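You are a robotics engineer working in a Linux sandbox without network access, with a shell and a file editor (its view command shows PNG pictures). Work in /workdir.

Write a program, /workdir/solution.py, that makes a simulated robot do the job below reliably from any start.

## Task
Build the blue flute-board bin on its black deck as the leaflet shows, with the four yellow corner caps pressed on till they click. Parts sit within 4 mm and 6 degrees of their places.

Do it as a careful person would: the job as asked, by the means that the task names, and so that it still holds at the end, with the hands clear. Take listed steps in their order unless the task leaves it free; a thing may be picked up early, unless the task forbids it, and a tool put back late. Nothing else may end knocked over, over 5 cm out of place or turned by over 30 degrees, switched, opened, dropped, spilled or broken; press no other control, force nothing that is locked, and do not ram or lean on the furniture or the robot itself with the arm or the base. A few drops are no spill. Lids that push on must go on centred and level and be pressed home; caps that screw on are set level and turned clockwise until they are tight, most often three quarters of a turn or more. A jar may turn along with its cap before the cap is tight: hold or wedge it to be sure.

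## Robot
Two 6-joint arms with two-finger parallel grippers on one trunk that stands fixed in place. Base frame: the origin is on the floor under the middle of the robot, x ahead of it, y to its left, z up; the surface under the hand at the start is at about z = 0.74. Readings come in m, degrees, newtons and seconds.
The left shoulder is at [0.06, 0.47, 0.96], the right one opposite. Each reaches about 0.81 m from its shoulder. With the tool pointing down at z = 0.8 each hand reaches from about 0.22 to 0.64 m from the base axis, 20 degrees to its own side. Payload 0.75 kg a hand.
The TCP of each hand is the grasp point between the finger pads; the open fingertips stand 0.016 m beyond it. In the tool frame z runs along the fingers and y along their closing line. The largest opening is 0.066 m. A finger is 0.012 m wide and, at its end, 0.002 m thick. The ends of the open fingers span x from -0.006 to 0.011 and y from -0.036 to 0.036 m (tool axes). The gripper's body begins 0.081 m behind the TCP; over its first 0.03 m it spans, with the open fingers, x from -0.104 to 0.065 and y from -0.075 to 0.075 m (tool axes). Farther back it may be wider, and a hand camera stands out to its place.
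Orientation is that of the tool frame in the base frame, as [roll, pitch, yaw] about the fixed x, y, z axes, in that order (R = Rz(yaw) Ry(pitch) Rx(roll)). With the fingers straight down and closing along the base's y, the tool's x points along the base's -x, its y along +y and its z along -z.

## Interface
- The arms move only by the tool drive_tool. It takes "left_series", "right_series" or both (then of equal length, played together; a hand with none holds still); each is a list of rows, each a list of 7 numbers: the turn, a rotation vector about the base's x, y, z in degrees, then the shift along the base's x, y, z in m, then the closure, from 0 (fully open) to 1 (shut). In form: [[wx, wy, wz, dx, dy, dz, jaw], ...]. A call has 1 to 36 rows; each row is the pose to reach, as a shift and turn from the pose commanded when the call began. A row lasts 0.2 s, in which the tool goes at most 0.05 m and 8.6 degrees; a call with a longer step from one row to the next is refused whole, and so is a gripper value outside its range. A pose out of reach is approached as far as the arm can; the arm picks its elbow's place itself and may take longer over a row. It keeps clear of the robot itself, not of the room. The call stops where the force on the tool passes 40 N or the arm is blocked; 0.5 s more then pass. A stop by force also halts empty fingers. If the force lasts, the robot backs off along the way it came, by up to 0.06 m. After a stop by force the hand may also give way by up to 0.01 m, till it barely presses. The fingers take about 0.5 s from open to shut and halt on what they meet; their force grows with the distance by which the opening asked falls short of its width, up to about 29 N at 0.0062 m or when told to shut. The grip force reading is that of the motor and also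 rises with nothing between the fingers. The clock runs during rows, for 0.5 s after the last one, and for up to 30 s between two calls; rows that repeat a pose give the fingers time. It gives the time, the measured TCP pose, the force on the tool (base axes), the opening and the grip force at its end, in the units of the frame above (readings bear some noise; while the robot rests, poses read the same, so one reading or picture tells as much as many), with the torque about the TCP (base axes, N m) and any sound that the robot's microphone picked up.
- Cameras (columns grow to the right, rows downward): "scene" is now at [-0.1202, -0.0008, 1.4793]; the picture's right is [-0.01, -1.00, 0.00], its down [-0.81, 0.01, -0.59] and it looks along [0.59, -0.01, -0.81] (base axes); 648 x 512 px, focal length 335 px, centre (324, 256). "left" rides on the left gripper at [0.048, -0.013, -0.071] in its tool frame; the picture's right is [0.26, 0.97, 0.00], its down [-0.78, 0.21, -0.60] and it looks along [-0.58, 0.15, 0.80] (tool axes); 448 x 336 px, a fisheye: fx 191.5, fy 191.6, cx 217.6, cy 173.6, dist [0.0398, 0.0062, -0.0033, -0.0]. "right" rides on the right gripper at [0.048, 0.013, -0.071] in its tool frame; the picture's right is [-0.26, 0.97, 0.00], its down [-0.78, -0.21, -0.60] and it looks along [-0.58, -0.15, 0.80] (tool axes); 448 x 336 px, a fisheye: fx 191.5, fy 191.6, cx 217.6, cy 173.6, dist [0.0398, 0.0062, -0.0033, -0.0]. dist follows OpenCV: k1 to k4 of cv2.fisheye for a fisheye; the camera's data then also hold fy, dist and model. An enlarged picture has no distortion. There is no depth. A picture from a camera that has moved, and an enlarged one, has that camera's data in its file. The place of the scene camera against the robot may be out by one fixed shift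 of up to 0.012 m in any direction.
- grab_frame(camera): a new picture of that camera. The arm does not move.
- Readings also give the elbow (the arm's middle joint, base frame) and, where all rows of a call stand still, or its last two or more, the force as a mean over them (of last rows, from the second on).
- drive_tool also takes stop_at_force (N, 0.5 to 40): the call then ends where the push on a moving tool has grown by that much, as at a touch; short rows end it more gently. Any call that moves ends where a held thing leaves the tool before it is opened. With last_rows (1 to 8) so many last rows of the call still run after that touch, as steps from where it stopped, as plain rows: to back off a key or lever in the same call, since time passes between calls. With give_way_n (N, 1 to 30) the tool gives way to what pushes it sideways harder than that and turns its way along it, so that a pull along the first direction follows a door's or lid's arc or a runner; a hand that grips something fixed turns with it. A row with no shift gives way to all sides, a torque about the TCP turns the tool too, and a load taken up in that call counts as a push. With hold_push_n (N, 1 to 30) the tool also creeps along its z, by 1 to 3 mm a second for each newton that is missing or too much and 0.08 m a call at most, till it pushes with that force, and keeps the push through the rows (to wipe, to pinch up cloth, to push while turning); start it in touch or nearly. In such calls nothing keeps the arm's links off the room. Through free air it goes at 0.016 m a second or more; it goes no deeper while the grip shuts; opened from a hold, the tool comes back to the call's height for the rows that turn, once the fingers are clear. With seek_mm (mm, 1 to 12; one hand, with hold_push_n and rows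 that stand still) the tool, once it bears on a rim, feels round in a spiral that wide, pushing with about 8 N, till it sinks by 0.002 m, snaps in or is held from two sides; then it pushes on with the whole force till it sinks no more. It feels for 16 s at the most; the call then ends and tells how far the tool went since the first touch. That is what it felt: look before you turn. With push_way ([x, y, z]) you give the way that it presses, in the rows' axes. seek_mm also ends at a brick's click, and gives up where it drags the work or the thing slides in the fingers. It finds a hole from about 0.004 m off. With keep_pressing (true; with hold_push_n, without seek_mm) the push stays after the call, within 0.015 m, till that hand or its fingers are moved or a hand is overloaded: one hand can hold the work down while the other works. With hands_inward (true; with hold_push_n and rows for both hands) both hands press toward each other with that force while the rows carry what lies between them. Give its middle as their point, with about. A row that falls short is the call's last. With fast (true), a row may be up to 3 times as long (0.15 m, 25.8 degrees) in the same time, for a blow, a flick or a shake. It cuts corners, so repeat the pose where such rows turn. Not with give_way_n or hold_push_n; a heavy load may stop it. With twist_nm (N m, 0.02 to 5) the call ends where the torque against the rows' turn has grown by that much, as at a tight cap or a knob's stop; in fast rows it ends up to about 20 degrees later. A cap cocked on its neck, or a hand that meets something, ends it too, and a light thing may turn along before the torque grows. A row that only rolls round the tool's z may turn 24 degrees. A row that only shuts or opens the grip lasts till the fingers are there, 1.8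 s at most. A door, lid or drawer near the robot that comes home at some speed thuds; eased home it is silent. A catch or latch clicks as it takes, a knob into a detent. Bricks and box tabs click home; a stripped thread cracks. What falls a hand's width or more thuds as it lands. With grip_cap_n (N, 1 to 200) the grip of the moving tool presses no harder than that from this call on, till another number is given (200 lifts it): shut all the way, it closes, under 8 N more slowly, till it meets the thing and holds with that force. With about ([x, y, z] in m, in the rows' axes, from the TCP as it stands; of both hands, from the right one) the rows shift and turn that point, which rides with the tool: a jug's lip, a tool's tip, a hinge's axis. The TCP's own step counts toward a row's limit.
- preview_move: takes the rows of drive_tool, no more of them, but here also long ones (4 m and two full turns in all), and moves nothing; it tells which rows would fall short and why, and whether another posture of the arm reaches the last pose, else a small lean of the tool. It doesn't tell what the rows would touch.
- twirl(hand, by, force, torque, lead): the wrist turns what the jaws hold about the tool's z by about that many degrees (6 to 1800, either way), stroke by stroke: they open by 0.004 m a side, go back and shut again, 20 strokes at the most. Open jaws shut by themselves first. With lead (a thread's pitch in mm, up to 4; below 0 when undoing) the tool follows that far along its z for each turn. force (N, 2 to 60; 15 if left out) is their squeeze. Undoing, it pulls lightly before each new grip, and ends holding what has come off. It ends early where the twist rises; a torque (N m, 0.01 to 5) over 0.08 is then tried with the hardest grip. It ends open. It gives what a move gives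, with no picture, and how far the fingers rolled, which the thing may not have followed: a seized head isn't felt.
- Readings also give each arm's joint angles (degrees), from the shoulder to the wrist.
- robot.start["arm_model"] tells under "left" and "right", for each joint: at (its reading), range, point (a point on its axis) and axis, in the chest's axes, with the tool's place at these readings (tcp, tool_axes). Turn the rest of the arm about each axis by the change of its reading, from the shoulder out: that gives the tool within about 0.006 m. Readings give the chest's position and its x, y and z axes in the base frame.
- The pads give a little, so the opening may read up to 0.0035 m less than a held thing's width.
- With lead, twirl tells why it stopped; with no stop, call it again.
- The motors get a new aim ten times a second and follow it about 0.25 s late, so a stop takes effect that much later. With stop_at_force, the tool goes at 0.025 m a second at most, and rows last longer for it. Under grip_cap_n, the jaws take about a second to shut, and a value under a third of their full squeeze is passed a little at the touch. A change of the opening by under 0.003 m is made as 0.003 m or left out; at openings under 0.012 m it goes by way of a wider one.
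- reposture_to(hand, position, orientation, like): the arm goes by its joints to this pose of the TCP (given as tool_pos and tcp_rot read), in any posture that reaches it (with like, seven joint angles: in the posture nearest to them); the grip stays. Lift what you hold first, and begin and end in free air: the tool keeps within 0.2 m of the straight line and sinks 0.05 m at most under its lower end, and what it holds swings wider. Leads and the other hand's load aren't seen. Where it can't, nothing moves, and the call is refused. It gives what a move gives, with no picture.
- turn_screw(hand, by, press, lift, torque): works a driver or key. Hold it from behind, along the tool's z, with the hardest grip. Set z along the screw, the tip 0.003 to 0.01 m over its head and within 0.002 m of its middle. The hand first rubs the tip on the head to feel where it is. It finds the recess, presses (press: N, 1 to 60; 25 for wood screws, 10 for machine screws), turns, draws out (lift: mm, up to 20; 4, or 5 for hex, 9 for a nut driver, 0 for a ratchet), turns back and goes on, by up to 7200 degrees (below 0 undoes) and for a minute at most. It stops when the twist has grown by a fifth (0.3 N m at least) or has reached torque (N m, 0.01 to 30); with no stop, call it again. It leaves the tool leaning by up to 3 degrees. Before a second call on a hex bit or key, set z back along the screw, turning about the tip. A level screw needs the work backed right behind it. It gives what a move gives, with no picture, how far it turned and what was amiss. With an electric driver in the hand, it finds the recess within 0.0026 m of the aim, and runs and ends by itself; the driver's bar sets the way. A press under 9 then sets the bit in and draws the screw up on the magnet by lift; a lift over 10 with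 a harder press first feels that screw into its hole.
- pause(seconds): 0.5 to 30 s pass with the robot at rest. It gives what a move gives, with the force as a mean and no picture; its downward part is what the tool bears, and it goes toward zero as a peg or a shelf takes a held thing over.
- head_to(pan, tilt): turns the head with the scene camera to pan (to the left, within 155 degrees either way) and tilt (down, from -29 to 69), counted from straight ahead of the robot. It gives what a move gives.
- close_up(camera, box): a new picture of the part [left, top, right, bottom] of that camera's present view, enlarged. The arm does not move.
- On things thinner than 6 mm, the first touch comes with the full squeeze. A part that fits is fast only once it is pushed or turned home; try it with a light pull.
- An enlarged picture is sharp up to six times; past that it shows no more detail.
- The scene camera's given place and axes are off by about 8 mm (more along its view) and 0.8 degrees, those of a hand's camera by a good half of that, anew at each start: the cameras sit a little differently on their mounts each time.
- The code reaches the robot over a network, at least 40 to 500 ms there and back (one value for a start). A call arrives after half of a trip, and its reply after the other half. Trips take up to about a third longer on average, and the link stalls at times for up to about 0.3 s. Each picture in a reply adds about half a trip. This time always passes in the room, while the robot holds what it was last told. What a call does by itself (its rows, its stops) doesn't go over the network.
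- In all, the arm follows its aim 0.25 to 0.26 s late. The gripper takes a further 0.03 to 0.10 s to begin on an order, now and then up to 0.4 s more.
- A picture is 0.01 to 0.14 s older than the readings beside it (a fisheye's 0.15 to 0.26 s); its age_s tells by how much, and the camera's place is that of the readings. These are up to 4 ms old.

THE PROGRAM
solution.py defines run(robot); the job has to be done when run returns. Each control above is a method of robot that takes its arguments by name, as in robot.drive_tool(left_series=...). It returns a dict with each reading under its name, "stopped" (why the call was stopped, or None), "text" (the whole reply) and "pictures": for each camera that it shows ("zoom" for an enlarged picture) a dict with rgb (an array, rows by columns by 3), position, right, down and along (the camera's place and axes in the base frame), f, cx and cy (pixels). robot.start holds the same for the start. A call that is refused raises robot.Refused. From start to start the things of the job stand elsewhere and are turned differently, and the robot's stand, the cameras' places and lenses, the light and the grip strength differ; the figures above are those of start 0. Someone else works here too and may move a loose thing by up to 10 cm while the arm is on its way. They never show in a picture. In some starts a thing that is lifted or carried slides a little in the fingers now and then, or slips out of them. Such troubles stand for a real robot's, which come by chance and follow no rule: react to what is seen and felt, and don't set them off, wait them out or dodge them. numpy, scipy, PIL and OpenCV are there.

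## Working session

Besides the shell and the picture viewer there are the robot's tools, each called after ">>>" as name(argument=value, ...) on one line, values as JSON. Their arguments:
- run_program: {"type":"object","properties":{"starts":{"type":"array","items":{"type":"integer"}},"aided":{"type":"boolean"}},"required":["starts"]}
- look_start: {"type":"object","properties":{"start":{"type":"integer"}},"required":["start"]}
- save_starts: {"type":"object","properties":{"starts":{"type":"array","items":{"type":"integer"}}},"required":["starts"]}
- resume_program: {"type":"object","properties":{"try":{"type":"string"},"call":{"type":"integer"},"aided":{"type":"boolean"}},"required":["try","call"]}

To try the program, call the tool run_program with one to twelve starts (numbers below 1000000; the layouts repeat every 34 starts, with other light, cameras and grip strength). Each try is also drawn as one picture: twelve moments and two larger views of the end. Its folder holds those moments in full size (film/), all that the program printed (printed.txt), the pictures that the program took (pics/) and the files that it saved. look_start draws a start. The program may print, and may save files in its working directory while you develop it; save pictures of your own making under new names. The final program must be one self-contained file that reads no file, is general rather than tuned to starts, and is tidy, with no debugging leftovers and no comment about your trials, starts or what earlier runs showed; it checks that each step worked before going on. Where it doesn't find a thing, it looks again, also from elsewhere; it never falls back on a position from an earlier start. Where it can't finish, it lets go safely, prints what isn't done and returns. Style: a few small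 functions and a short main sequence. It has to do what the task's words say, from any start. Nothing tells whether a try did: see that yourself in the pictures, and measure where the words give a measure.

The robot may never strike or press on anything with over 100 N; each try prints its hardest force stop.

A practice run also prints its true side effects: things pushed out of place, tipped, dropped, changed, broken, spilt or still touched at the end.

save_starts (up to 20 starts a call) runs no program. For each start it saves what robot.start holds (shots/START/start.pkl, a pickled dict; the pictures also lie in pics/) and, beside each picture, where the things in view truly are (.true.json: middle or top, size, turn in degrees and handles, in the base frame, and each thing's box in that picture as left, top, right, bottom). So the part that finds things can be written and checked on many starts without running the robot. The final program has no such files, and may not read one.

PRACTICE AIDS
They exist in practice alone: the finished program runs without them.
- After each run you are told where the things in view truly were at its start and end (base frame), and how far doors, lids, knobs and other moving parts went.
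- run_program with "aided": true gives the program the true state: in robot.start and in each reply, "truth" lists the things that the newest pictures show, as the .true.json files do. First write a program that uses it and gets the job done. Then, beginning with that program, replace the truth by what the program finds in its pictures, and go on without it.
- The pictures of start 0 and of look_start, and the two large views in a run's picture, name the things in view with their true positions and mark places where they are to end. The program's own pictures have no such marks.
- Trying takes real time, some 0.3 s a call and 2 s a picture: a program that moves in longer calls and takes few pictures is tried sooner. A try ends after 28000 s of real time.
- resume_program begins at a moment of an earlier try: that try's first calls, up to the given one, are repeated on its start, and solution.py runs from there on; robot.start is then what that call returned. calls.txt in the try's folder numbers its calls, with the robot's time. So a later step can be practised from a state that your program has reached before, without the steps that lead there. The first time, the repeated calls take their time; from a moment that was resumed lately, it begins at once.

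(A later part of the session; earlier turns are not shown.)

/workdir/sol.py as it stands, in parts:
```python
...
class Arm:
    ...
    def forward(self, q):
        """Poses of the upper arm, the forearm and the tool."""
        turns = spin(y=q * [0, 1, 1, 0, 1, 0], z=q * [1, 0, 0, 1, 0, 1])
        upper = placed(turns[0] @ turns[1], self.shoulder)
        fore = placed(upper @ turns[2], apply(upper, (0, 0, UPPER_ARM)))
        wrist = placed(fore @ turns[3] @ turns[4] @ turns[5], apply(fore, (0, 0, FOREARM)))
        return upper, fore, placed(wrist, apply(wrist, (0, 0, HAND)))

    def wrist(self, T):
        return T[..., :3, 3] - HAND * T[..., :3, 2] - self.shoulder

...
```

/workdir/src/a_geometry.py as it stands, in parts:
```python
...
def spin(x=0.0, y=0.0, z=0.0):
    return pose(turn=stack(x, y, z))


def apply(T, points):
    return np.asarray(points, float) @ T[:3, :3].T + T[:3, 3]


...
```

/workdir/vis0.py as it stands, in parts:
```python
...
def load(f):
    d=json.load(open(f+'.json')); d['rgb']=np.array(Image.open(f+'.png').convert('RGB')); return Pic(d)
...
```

```bash
cd /workdir && cat runs/015_start2/log.txt | cut -c1-200; grep -v "^left_\|^right_" runs/016_start5/log.txt | cut -c1-200 | tail -75; ls -la --time-style=full-iso runs/015_start2/log.txt runs/016_start5/log.txt
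```

```text
[0 0s] fit 0.1s 0000_0_finger finger=0.63 finger=0.66 | left[1.5, 3.8, -12.1, -0.1, 0.0, 0.1]
[0 0s] fit 0.0s 0000_1_finger finger=0.65 finger=0.81 | right[-1.0, -0.8, 5.4, 0.1, 0.1, -0.1]
[1 1s] t: 1.7
left_tool_pos: [0.3826, 0.3985, 1.0407]
left_tcp_rot: [-179.8, -1.7, 160.3]
left_ft_force: [11.3, -2.8, 4.4]
left_moment: [0.1, 0.27, 0.01]
left_opening: 0.0661
left_finger_force: 0.1
left_joint angles: [12.5, -4.1, 0.0, 98.6, 0.0, 87.3, -7.3]
left_elbow: [0.097, 0.4621, 1.264]
right_tool_pos: [0.4756, -0.3201, 0.9833]
right_tcp_rot: [-179.8, -0.8, -179.9]
right_ft_force: [-1.5, -0.2, -0.3]
right_moment: [0.03, -0.23, -0.02]
right_opening: 0.0661
right_finger_force: 0.1
right_joint angles: [19.8, 17.7, 0.0, 80.8, 0.1, 82.3, 19.7]
right_elbow: [0.199, -0.4202, 1.228]
chest position: [0.0001, -0.0, 0.96]
chest axes: [[1.0, 0.0001, 0.0], [-0.0001, 1.0, 0.0], [0.0, 0.0, 1.0]]
head pan, tilt: [-5.1, 48.8]
[1 1s] anchor [ 0.17 -1.76  0.16 -0.01 -0.11  0.47]
[2 1s] t: 2.9
left_tool_pos: [0.3823, 0.3994, 1.0405]
left_tcp_rot: [-179.8, -1.7, 160.3]
left_ft_force: [10.5, -3.0, 3.7]
left_moment: [0.05, 0.16, 0.03]
left_opening: 0.0661
left_finger_force: 0.1
left_joint angles: [12.3, -4.3, 0.0, 98.8, 0.0, 87.3, -7.4]
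left_elbow: [0.0961, 0.462, 1.2639]
right_tool_pos: [0.3843, -0.3977, 1.0409]
right_tcp_rot: [179.8, -1.3, -160.2]
right_ft_force: [9.7, 3.4, 2.5]
right_moment: [0.09, -0.22, -0.04]
right_opening: 0.0661
right_finger_force: 0.1
right_joint angles: [12.6, -4.2, 0.0, 98.5, 0.0, 87.0, -7.3]
right_elbow: [0.0971, -0.462, 1.264]
chest position: [0.0001, -0.0, 0.96]
chest axes: [[1.0, 0.0, 0.0], [0.0, 1.0, 0.0], [0.0, 0.0, 1.0]]
head pan, tilt: [-5.1, 48.8]
[2 1s] anchor [-0.21 -1.84  0.29 -0.03  0.24 -0.41]
[3 3s] left 14 3.6s q [-15.  12.  97.   0.  71.  -0.] step [ -2.7   6.7   9.8   0.  -16.5  -7.7] trail [-0.03 -0.19  0.29 -0.11 -0.6  -0.1 ] [ 1.5 -0.3  4.7]
[4 4s] left 5 1.8s q [-13.  15. 100.   2.  73.   2.] step [2.  3.5 2.5 2.  2.  2. ] trail [ 0.16  0.1  -0.04  0.16  0.31 -0.06] [ 0.9 -1.1  4.4]
[5 4s] left 5 1.7s q [-15.  12.  97.   0.  71.  -0.] step [-2.  -3.5 -2.5 -2.  -2.  -2. ] trail [-0.08 -1.78 -0.67 -0.22 -0.35 -0.11] [ 2.   0.9 -4.1]
[6 5s] left 5 1.8s q [-13.   8. 100.  -2.  73.  -2.] step [ 2.  -3.5  2.5 -2.   2.  -2. ] trail [ 0.1  -1.76  0.22 -0.21  0.1  -0.13] [10.3 -3.4  0.7]
[7 6s] left 5 1.8s q [-15.  12.  97.   0.  71.  -0.] step [-2.   3.5 -2.5  2.  -2.   2. ] trail [-0.12 -0.17 -0.65  0.11 -0.38  0.15] [-10.1   2.9  -1.8]
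[8 8s] left 14 3.5s q [-15.  32.  69.   7.  71. -42.] step [  0.   20.5 -28.6   6.8   0.6 -41.8] trail [-0.11 -0.36 -0.53  0.23 -0.23 -0.29] [-13.7   4.5  -2.9]
[9 9s] left 5 1.8s q [-13.  36.  71.   9.  73. -40.] step [2.  3.5 2.5 2.  2.  2. ] trail [ 0.12 -0.56  0.24  0.13  0.04  0.19] [-2.9  1.   1.8]
[10 9s] left 5 1.8s q [-15.  32.  69.   7.  71. -42.] step [-2.  -3.5 -2.5 -2.  -2.  -2. ] trail [-0.21 -2.5  -0.75 -0.05 -0.29 -0.47] [-0.3  0.2 -5.5]
[11 10s] left 5 1.7s q [-13.  29.  71.   5.  73. -44.] step [ 2.  -3.5  2.5 -2.   2.  -2. ] trail [ 0.04 -2.53  0.2  -0.11 -0.01 -0.35] [12.2 -3.2 -1.5]
[12 11s] left 5 1.8s q [-15.  32.  69.   7.  71. -42.] step [-2.   3.5 -2.5  2.  -2.   2. ] trail [-0.17 -0.22 -0.85  0.09 -0.3   0.21] [-13.4   4.2  -1.9]
[13 13s] left 14 3.6s q [-15.  47.  45. -21.  66.  45.] step [  0.   14.5 -23.9 -27.4  -5.4  86.5] trail [-0.02 -0.27 -1.   -0.39  0.05  0.44] [-16.8   5.3  -3.2]
[14 13s] left 5 1.8s q [-13.  50.  47. -19.  68.  47.] step [2.  3.5 2.5 2.  2.  2. ] trail [ 0.01 -0.52  0.09  0.16  0.02 -0.02] [ 4.  -1.3  5.1]
[15 14s] left 5 1.7s q [-15.  47.  45. -21.  66.  45.] step [-2.  -3.5 -2.5 -2.  -2.  -2. ] trail [-0.03 -2.62 -1.   -0.55 -0.08 -0.19] [ 0.6  0.6 -4.9]
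[16 15s] left 5 1.8s q [-13.  43.  47. -23.  68.  43.] step [ 2.  -3.5  2.5 -2.   2.  -2. ] trail [ 0.04 -2.59 -0.27 -0.32  0.18 -0.29] [14.1 -4.  -0.8]
[17 16s] left 5 1.8s q [-15.  47.  45. -21.  66.  45.] step [-2.   3.5 -2.5  2.  -2.   2. ] trail [-0.21 -0.17 -1.16  0.07 -0.18 -0.11] [-18.1   5.2  -2.4]
[18 17s] left 14 3.6s q [-15.  53.  34.   9.  88. -60.] step [  -0.     6.3  -11.3   29.3   22.3 -104.6] trail [-0.08 -0.01 -1.53  0.28  0.64 -0.26] [-21.4   5.4  -5.3]
[19 18s] left 5 1.7s q [-13.  57.  36.  11.  90. -58.] step [2.  3.5 2.5 2.  2.  2. ] trail [ 0.07 -0.24 -0.4   0.23  0.4   0.22] [ 4.5 -1.6  4.2]
[20 19s] left 5 1.8s q [-15.  53.  34.   9.  88. -60.] step [-2.  -3.5 -2.5 -2.  -2.  -2. ] trail [-0.09 -2.89  0.04 -0.01 -0.35  0.01] [ 6.  -1.3 -2.7]
[21 20s] left 5 1.8s q [-13.  50.  36.   7.  90. -62.] step [ 2.  -3.5  2.5 -2.   2.  -2. ] trail [ 0.14 -2.94  0.41 -0.15 -0.19 -0.36] [23.7 -5.9  0.8]
[22 21s] left 5 1.9s q [-15.  53.  34.   9.  88. -60.] step [-2.   3.5 -2.5  2.  -2.   2. ] trail [-0.12 -0.02 -1.51  0.12  0.14  0.39] [-20.1   6.   -3.7]
[23 22s] left 14 3.5s q [-15.  58.  25.   0.  52.  -0.] step [  0.    4.9  -9.1  -8.7 -35.8  59.9] trail [-0.02 -0.67 -0.39 -0.41 -0.64  0.38] [-23.4   6.7  -4.6]
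[24 23s] left 5 1.8s q [-13.  62.  27.   2.  54.   2.] step [2.  3.5 2.5 2.  2.  2. ] trail [-0.   -0.66 -0.18  0.2  -0.24 -0.04] [ 7.5 -1.9  5.2]
[25 24s] left 5 1.8s q [-15.  58.  25.   0.  52.  -0.] step [-2.  -3.5 -2.5 -2.  -2.  -2. ] trail [-0.1  -3.42  0.36 -0.42 -0.94  0.17] [-3.   1.8 -7.1]
[26 25s] left 5 1.7s q [-13.  55.  27.  -2.  54.  -2.] step [ 2.  -3.5  2.5 -2.   2.  -2. ] trail [ 0.11 -2.81 -0.37 -0.2   0.3  -0.26] [24.9 -6.   1.7]
[27 26s] left 5 1.8s q [-15.  58.  25.   0.  52.  -0.] step [-2.   3.5 -2.5  2.  -2.   2. ] trail [-0.12 -0.17 -1.2  -0.03 -0.03  0.15] [-15.8   4.8  -1. ]
[28 28s] left 14 3.7s q [-15.  62.  17.  -0.  91.   0.] step [ 0.   3.9 -7.3 -0.  38.5  0. ] trail [-0.07 -0.85 -0.14  0.01 -0.21 -0.06] [ 7.8 -1.4  4.8]
[29 29s] left 5 1.8s q [-13.  65.  20.   2.  93.   2.] step [2.  3.5 2.5 2.  2.  2. ] trail [ 0.13 -0.52 -0.38  0.03  0.05  0.34] [ 7.4 -2.2  4.5]
[30 29s] left 5 1.7s q [-15.  62.  17.  -0.  91.   0.] step [-2.  -3.5 -2.5 -2.  -2.  -2. ] trail [-0.15 -3.35  1.14 -0.08 -0.89 -0.15] [26.7 -5.9  3.7]
[31 30s] left 5 1.8s q [-13.  58.  20.  -2.  93.  -2.] step [ 2.  -3.5  2.5 -2.   2.  -2. ] trail [ 0.2  -3.03  0.18 -0.4   0.11 -0.04] [24.2 -7.   1.2]
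[32 31s] left 5 1.7s q [-15.  62.  17.  -0.  91.   0.] step [-2.   3.5 -2.5  2.  -2.   2. ] trail [-0.14 -0.45 -0.96  0.06  0.02  0.26] [-22.8   6.2  -4.9]
[33 33s] left 14 3.6s q [-12.   5.  88.  -0.  87.   8.] step [  2.7 -56.8  70.4  -0.   -3.7   7.7] trail [-0.03 -1.91  0.19  0.05 -0.2   0.17] [11.6 -3.   4.3]
[34 33s] t: 71.4
left_tool_pos: [0.3825 anchor [-0.02 -1.85  0.16  0.05 -0.23  0.18]
[35 35s] right 14 3.5s q [15. 12. 97. -0. 71.  0.] step [  2.7   6.7   9.8  -0.  -16.5   7.7] trail [ 0.22 -0.09  0.09  0.   -0.3   0.42] [1.9 0.1 3.9]
[36 35s] right 5 1.8s q [ 17.  15. 100.   2.  73.   2.] step [2.  3.5 2.5 2.  2.  2. ] trail [ 0.29 -0.1   0.26  0.08  0.    0.19] [1.9 0.1 3.3]
[37 36s] right 5 1.8s q [15. 12. 97.  0. 71.  0.] step [-2.  -3.5 -2.5 -2.  -2.  -2. ] trail [-0.1  -1.65 -0.86  0.   -0.19  0.  ] [ 0.9  0.3 -4.9]
[38 37s] right 5 1.8s q [ 17.   8. 100.  -2.  73.  -2.] step [ 2.  -3.5  2.5 -2.   2.  -2. ] trail [ 0.12 -1.66  0.23 -0.12  0.1  -0.24] [10.2  2.6 -0.1]
[39 38s] right 5 1.7s q [15. 12. 97.  0. 71.  0.] step [-2.   3.5 -2.5  2.  -2.   2. ] trail [-0.27 -0.15 -0.67  0.22 -0.37  0.15] [-10.1  -2.5  -1.7]
[40 40s] right 14 3.6s q [ 15.  32.  69.   7.  71. -42.] step [ -0.   20.5 -28.6   6.8   0.6 -41.8] trail [-0.19 -0.45 -0.56  0.23  0.04 -0.26] [-14.1  -3.4  -4.1]
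[41 41s] right 5 1.8s q [ 17.  36.  71.   9.  73. -40.] step [2.  3.5 2.5 2.  2.  2. ] trail [ 0.18 -0.24 -0.03  0.37  0.17  0.27] [3.8 0.9 5.5]
[42 42s] right 5 1.8s q [ 15.  32.  69.   7.  71. -42.] step [-2.  -3.5 -2.5 -2.  -2.  -2. ] trail [-0.06 -2.41 -0.8  -0.15 -0.3   0.  ] [-0.7  0.4 -5.5]
[43 43s] right 5 1.8s q [ 17.  29.  71.   5.  73. -44.] step [ 2.  -3.5  2.5 -2.   2.  -2. ] trail [ 0.15 -2.34  0.04  0.05  0.24 -0.38] [14.6  4.7  0.3]
[44 43s] right 5 1.7s q [ 15.  32.  69.   7.  71. -42.] step [-2.   3.5 -2.5  2.  -2.   2. ] trail [-0.09 -0.38 -0.54  0.15 -0.68  0.25] [-12.9  -4.7  -2.1]
[45 45s] right 14 3.6s q [ 15.  47.  45. -21.  66.  45.] step [ -0.   14.5 -23.9 -27.4  -5.4  86.5] trail [-0.09 -0.29 -1.   -0.28 -0.31  0.34] [-17.7  -4.1  -4.2]
[46 46s] right 5 1.8s q [ 17.  50.  47. -19.  68.  47.] step [2.  3.5 2.5 2.  2.  2. ] trail [ 0.09  0.13 -0.91  0.17  0.69  0.02] [3.8 0.5 4.1]
[47 47s] right 5 1.7s q [ 15.  47.  45. -21.  66.  45.] step [-2.  -3.5 -2.5 -2.  -2.  -2. ] trail [-0.26 -2.61 -0.93 -0.01 -0.11 -0.42] [-2.3 -0.3 -6. ]
[48 48s] right 5 1.8s q [ 17.  43.  47. -23.  68.  43.] step [ 2.  -3.5  2.5 -2.   2.  -2. ] trail [ 0.05 -2.69 -0.02 -0.32  0.15 -0.32] [20.8  5.8  2.2]
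[49 49s] right 5 1.8s q [ 15.  47.  45. -21.  66.  45.] step [-2.   3.5 -2.5  2.  -2.   2. ] trail [-0.22 -0.61 -0.37  0.1  -0.71  0.16] [-18.8  -4.2  -3. ]
[50 51s] right 14 3.5s q [ 15.  53.  34.   9.  88. -60.] step [   0.     6.3  -11.3   29.3   22.3 -104.6] trail [-0.1  -0.14 -1.15  0.34  0.48 -0.32] [-20.2  -5.2  -5.2]
[51 52s] right 5 1.8s q [ 17.  57.  36.  11.  90. -58.] step [2.  3.5 2.5 2.  2.  2. ] trail [ 0.17 -0.72  0.12  0.03 -0.07 -0.09] [-8.5 -2.2  1. ]
[52 53s] right 5 1.8s q [ 15.  53.  34.   9.  88. -60.] step [-2.  -3.5 -2.5 -2.  -2.  -2. ] trail [-0.16 -2.64 -0.96  0.   -0.13 -0.27] [ 1.1 -1.1 -4.2]
[53 54s] right 5 1.7s q [ 17.  50.  36.   7.  90. -62.] step [ 2.  -3.5  2.5 -2.   2.  -2. ] trail [ 0.13 -2.45 -0.56 -0.18  0.63 -0.2 ] [22.   5.8  1.7]
[54 54s] right 5 1.8s q [ 15.  53.  34.   9.  88. -60.] step [-2.   3.5 -2.5  2.  -2.   2. ] trail [-0.1  -0.96  0.26  0.15 -0.64 -0.01] [-10.9  -1.8  -0.2]
[55 56s] right 14 3.6s q [15. 58. 25. -0. 52.  0.] step [ -0.    4.9  -9.1  -8.7 -35.8  59.9] trail [-0.09 -0.45 -0.85 -0.05 -0.3   0.18] [-22.3  -5.6  -4.2]
[56 57s] right 5 1.7s q [17. 62. 27.  2. 54.  2.] step [2.  3.5 2.5 2.  2.  2. ] trail [ 0.2  -0.24 -0.77  0.04  0.35  0.  ] [-6.5 -1.5  0.6]
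[57 58s] right 5 1.8s q [15. 58. 25. -0. 52.  0.] step [-2.  -3.5 -2.5 -2.  -2.  -2. ] trail [-0.17 -2.89 -0.48 -0.03 -0.13  0.04] [21.2  7.4  1.6]
[58 59s] right 5 1.8s q [17. 55. 27. -2. 54. -2.] step [ 2.  -3.5  2.5 -2.   2.  -2. ] trail [ 0.06 -2.77 -0.2   0.09  0.1  -0.23] [25.9  6.9  3.3]
[59 59s] right 5 1.7s q [15. 58. 25. -0. 52.  0.] step [-2.   3.5 -2.5  2.  -2.   2. ] trail [-0.2  -0.34 -0.89  0.   -0.27 -0.  ] [-19.5  -5.1  -3.3]
[60 61s] right 14 3.6s q [15. 62. 17.  0. 91. -0.] step [-0.   3.9 -7.3  0.  38.5 -0. ] trail [-0.04 -0.04 -1.65 -0.02  0.39  0.15] [-25.   -6.4  -6.5]
[61 62s] right 5 1.8s q [17. 65. 20.  2. 93.  2.] step [2.  3.5 2.5 2.  2.  2. ] trail [ 0.11  0.09 -1.43  0.04  0.6  -0.07] [-6.8 -2.2  0.8]
[62 63s] right 5 1.8s q [15. 62. 17.  0. 91. -0.] step [-2.  -3.5 -2.5 -2.  -2.  -2. ] trail [-0.01 -2.54 -0.8  -0.22 -0.06  0.19] [-6.1 -0.4 -6.6]
[63 64s] right 5 1.7s q [17. 58. 20. -2. 93. -2.] step [ 2.  -3.5  2.5 -2.   2.  -2. ] trail [ 0.1  -3.08  0.52 -0.17 -0.29 -0.31] [27.5  6.7  4. ]
[64 65s] right 5 1.8s q [15. 62. 17.  0. 91. -0.] step [-2.   3.5 -2.5  2.  -2.   2. ] trail [-0.18 -0.36 -0.79  0.27 -0.25  0.22] [-22.8  -5.7  -3.9]
[65 66s] right 14 3.6s q [12.  5. 88.  0. 87. -8.] step [ -2.7 -56.8  70.4   0.   -3.7  -7.7] trail [-0.23 -1.75  0.1   0.03 -0.16 -0.53] [11.8  2.3  4.6]
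[66 67s] t: 139.7
left_tool_pos: [0.380 anchor [-0.21 -1.73  0.06  0.03 -0.14 -0.42]
-rw-r--r-- 1 agent agent 11397 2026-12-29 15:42:10.376581621 +0000 runs/015_start2/log.txtgrep: runs/016_start5/log.txt: No such file or directory
ls: cannot access 'runs/016_start5/log.txt': No such file or directory
```

```bash
cd /workdir && cat > an4.py <<'EOF'
import pickle,sys,numpy as np,sol as S
np.set_printoptions(linewidth=200,suppress=True,precision=2)
class R: start=pickle.load(open('shots/2/start.pkl','rb'))
rig=S.Rig(R)
for run in sys.argv[1:]:
  D=pickle.load(open(f'runs/{run}/data.pkl','rb'))
  for arm in rig.arms:
    d=[r for r in D if r[0]==arm.side]
    q=np.array([r[3] for r in d]); way=np.sign(np.round(q-np.array([r[2] for r in d]),1)); tr=q-np.array([r[5] for r in d])
    reach=np.array([np.hypot(*(arm.forward(x)[2][:2,3]-arm.shoulder[:2])) for x in q])/500
    res=tr*0
    for j in range(6):
        A=np.c_[reach*0+1,way[:,j]] if j!=1 else np.c_[reach,way[:,j]*reach]
        ok=way[:,j]!=0
        x=np.linalg.lstsq(A[ok],tr[ok,j],rcond=None)[0]; res[:,j]=(tr[:,j]-A@x)*ok; print(run,arm.side,j,x,'rms %.2f'%res[ok,j].std())
    for k in range(0,30,5):
        E=[]
        for i in range(k+1,k+5):
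            A,B=arm.forward(q[i])[2],arm.forward(q[i]-res[i])[2]; E.append(S.spin(z=-q[i,0])[:3,:3]@(S.apply(B,(0,0,80))-S.apply(A,(0,0,80))))
        print('   bend %.0f'%q[k,2],np.array(E).round(1).tolist())
EOF
python an4.py 015_start2 015_start5;  ls -la --time-style=full-iso runs/015_start*/log.txt runs/015_start*/solution.py
```

```text
015_start2 left 0 [-0.02  0.1 ] rms 0.06
015_start2 left 1 [-1.39  1.08] rms 0.25
015_start2 left 2 [-0.31  0.32] rms 0.53
015_start2 left 3 [-0.06  0.19] rms 0.13
015_start2 left 4 [-0.11  0.2 ] rms 0.28
015_start2 left 5 [-0.    0.18] rms 0.16
   bend 97 [[1.3, -0.6, 1.3], [-0.5, -0.4, -0.6], [1.2, -0.3, 0.2], [-0.4, 0.1, 0.2]]
   bend 69 [[0.7, -0.2, -1.0], [-0.7, -0.2, -1.6], [0.3, -0.3, -0.9], [-1.1, 0.7, -0.5]]
   bend 45 [[-0.1, 0.6, -1.1], [-0.5, 0.4, 1.3], [-0.6, 0.8, 1.5], [-1.4, 1.3, -1.3]]
   bend 34 [[-0.4, -0.4, -1.2], [2.7, -1.5, 2.6], [0.2, -1.0, -0.2], [-1.3, 0.0, -1.5]]
   bend 25 [[-2.3, 0.9, -5.4], [0.5, 0.4, 6.9], [-0.5, -0.6, 4.9], [-0.6, 0.6, -0.3]]
   bend 17 [[-2.2, -0.0, -3.6], [3.4, -0.5, 6.0], [0.6, -0.5, -0.5], [0.2, 0.5, -2.5]]
015_start2 right 0 [-0.01  0.15] rms 0.07
015_start2 right 1 [-1.27  1.  ] rms 0.25
015_start2 right 2 [-0.47  0.29] rms 0.45
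015_start2 right 3 [0.03 0.13] rms 0.12
015_start2 right 4 [-0.04  0.27] rms 0.24
015_start2 right 5 [-0.04  0.18] rms 0.17
   bend 97 [[2.1, -0.5, 2.4], [-0.2, -0.8, -0.9], [1.8, 0.2, 1.0], [0.4, 0.4, 0.7]]
   bend 69 [[0.6, -1.2, 0.7], [-0.4, -0.6, -1.9], [1.0, -0.8, -0.6], [-0.6, -0.5, 0.1]]
   bend 45 [[-0.8, 0.8, 0.6], [0.5, 0.9, 0.9], [0.5, 1.9, 0.4], [-0.2, 0.6, -1.1]]
   bend 34 [[-0.8, 0.3, -2.2], [-0.1, -0.5, -1.9], [0.3, 0.5, -1.5], [2.2, -0.5, -0.8]]
   bend 25 [[-1.6, -0.2, -2.8], [1.4, -0.1, 6.9], [-0.6, 0.3, 4.0], [-0.2, 1.2, -0.4]]
   bend 17 [[-2.9, 0.9, -2.4], [1.3, -1.0, 2.1], [-0.3, 0.8, -0.6], [0.2, -0.3, -0.5]]
015_start5 left 0 [0.   0.17] rms 0.09
015_start5 left 1 [-1.41  1.13] rms 0.18
015_start5 left 2 [-0.35  0.24] rms 0.27
015_start5 left 3 [0.01 0.19] rms 0.14
015_start5 left 4 [-0.05  0.26] rms 0.24
015_start5 left 5 [0.03 0.15] rms 0.14
   bend 97 [[-0.4, 0.3, 0.2], [-1.1, -0.7, -1.8], [0.2, 0.1, -0.8], [-0.2, 0.3, 0.9]]
   bend 69 [[1.0, 0.2, 1.0], [0.7, -0.4, -1.2], [-0.1, 0.3, -0.2], [-0.6, -0.2, 0.5]]
   bend 45 [[1.0, 2.2, 0.2], [-0.3, 0.3, 0.4], [0.6, 0.9, 1.6], [-0.7, 1.2, -0.6]]
   bend 34 [[-0.5, -0.4, -0.9], [0.2, -0.3, -1.7], [0.1, 0.2, -1.0], [-0.3, -0.2, -0.5]]
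   bend 25 [[-1.5, 1.8, -3.1], [0.1, -0.5, 5.5], [-0.2, -0.5, 4.4], [0.2, -0.2, -0.8]]
   bend 17 [[-1.6, 0.5, -2.3], [1.8, -1.4, 3.2], [-0.6, 0.2, -0.3], [1.7, 0.4, 1.4]]
015_start5 right 0 [-0.02  0.13] rms 0.08
015_start5 right 1 [-1.4   1.17] rms 0.23
015_start5 right 2 [-0.43  0.32] rms 0.38
015_start5 right 3 [-0.03  0.19] rms 0.14
015_start5 right 4 [-0.04  0.21] rms 0.20
015_start5 right 5 [-0.02  0.19] rms 0.22
   bend 97 [[2.5, 0.1, 1.7], [-1.3, 0.6, -1.8], [1.0, -0.4, 0.2], [-0.0, 0.7, 1.1]]
   bend 69 [[1.4, -0.8, 1.4], [-0.4, -1.2, -1.5], [1.7, -1.1, 0.3], [-1.1, -0.3, -0.5]]
   bend 45 [[-0.9, 0.8, -0.5], [-0.7, 0.2, 1.0], [0.1, 1.0, 0.7], [0.5, 1.6, 0.0]]
   bend 34 [[1.0, -0.4, -0.1], [2.1, -2.2, 2.0], [1.1, -0.5, -0.1], [-0.1, -0.0, -1.3]]
   bend 25 [[-3.2, 0.6, -6.4], [0.2, 0.6, 4.6], [-0.3, -0.0, 4.9], [-0.0, -0.0, -1.4]]
   bend 17 [[-2.2, -0.2, -2.8], [1.8, 0.2, 0.3], [0.1, -0.4, -0.9], [-0.5, -0.1, -1.0]]
-rw-r--r-- 1 agent agent 11397 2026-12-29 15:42:10.376581621 +0000 runs/015_start2/log.txt
-rw-r--r-- 1 agent agent  1932 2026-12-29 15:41:01.947774497 +0000 runs/015_start2/solution.py
-rw-r--r-- 1 agent agent 11402 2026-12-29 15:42:10.368098768 +0000 runs/015_start5/log.txt
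-rw-r--r-- 1 agent agent  1932 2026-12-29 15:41:01.940906962 +0000 runs/015_start5/solution.py
```

```bash
cd /workdir && cat > an5.py <<'EOF'
import pickle,sys,numpy as np,sol as S
np.set_printoptions(linewidth=200,suppress=True,precision=2)
class R: start=pickle.load(open('shots/2/start.pkl','rb'))
rig=S.Rig(R)
for run in sys.argv[1:]:
  D=pickle.load(open(f'runs/{run}/data.pkl','rb'))
  for arm in rig.arms:
    d=[r for r in D if r[0]==arm.side]
    q=np.array([r[3] for r in d]); way=np.sign(np.round(q-np.array([r[2] for r in d]),1)); tr=q-np.array([r[5] for r in d])
    tau=[]
    for r in d:
        J=np.array([(arm.forward(r[5]+e*.01)[2][:3,3]-arm.forward(r[5])[2][:3,3])/np.radians(.01)/1000 for e in np.eye(6)]); tau.append(J@r[6])
    tau=np.array(tau); reach=np.array([np.hypot(*arm.wrist(arm.forward(x)[2])[:2]) for x in q])/500
    ok=q[:,2]>40
    for j in range(3):
        A=np.c_[tr[:,j],reach,reach*0+1]; x=np.linalg.lstsq(A[ok],tau[ok,j],rcond=None)[0]; print(run,arm.side,j,x,(A@x-tau[:,j])[ok].std().round(2),' |tau|',abs(tau[:,j]).reshape(-1)[:30].reshape(6,5).mean(1))
    A=np.c_[reach,way[:,1]*reach]; x=np.linalg.lstsq(A,tr[:,1],rcond=None)[0]; print('   shoulder',x,(A@x-tr[:,1]).std())
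EOF
python an5.py 015_start2 015_start5
```

```text
015_start2 left 0 [-0.28 -0.03  0.06] 0.46  |tau| [0.22 0.4  0.54 0.54 0.31 0.42]
015_start2 left 1 [-0.64  2.48 -2.47] 1.34  |tau| [1.07 1.28 1.9  1.93 2.18 2.57]
015_start2 left 2 [-5.15 -0.24 -1.17] 1.66  |tau| [2.19 2.78 3.2  3.68 3.56 4.03]
   shoulder [-1.54  1.2 ] 0.20935453169905233
015_start2 right 0 [ 0.02 -0.04  0.  ] 0.44  |tau| [0.1  0.28 0.58 0.79 0.47 0.39]
015_start2 right 1 [-0.65  2.1  -2.15] 1.62  |tau| [0.96 1.72 2.13 1.33 1.07 2.63]
015_start2 right 2 [-5.7  -1.52 -0.56] 2.57  |tau| [2.17 3.59 3.94 3.04 3.44 4.07]
   shoulder [-1.41  1.11] 0.22515043917638664
015_start5 left 0 [-0.17 -0.48  0.46] 0.45  |tau| [0.27 0.2  0.69 0.58 0.51 0.31]
015_start5 left 1 [-0.7   1.04 -1.35] 0.99  |tau| [0.93 1.09 1.22 1.67 0.95 1.11]
015_start5 left 2 [-7.58 -0.14 -2.36] 1.19  |tau| [1.82 2.46 2.59 3.33 2.76 2.76]
   shoulder [-1.56  1.26] 0.15920470280651816
015_start5 right 0 [-0.94 -0.76  0.69] 0.5  |tau| [0.27 0.47 0.54 0.64 0.15 0.32]
015_start5 right 1 [-0.47  1.91 -1.86] 1.29  |tau| [1.18 1.37 1.25 2.29 2.18 2.67]
015_start5 right 2 [-6.55 -0.71 -1.93] 1.31  |tau| [2.52 3.23 2.68 4.87 3.66 4.12]
   shoulder [-1.55  1.3 ] 0.19361821440973176
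```

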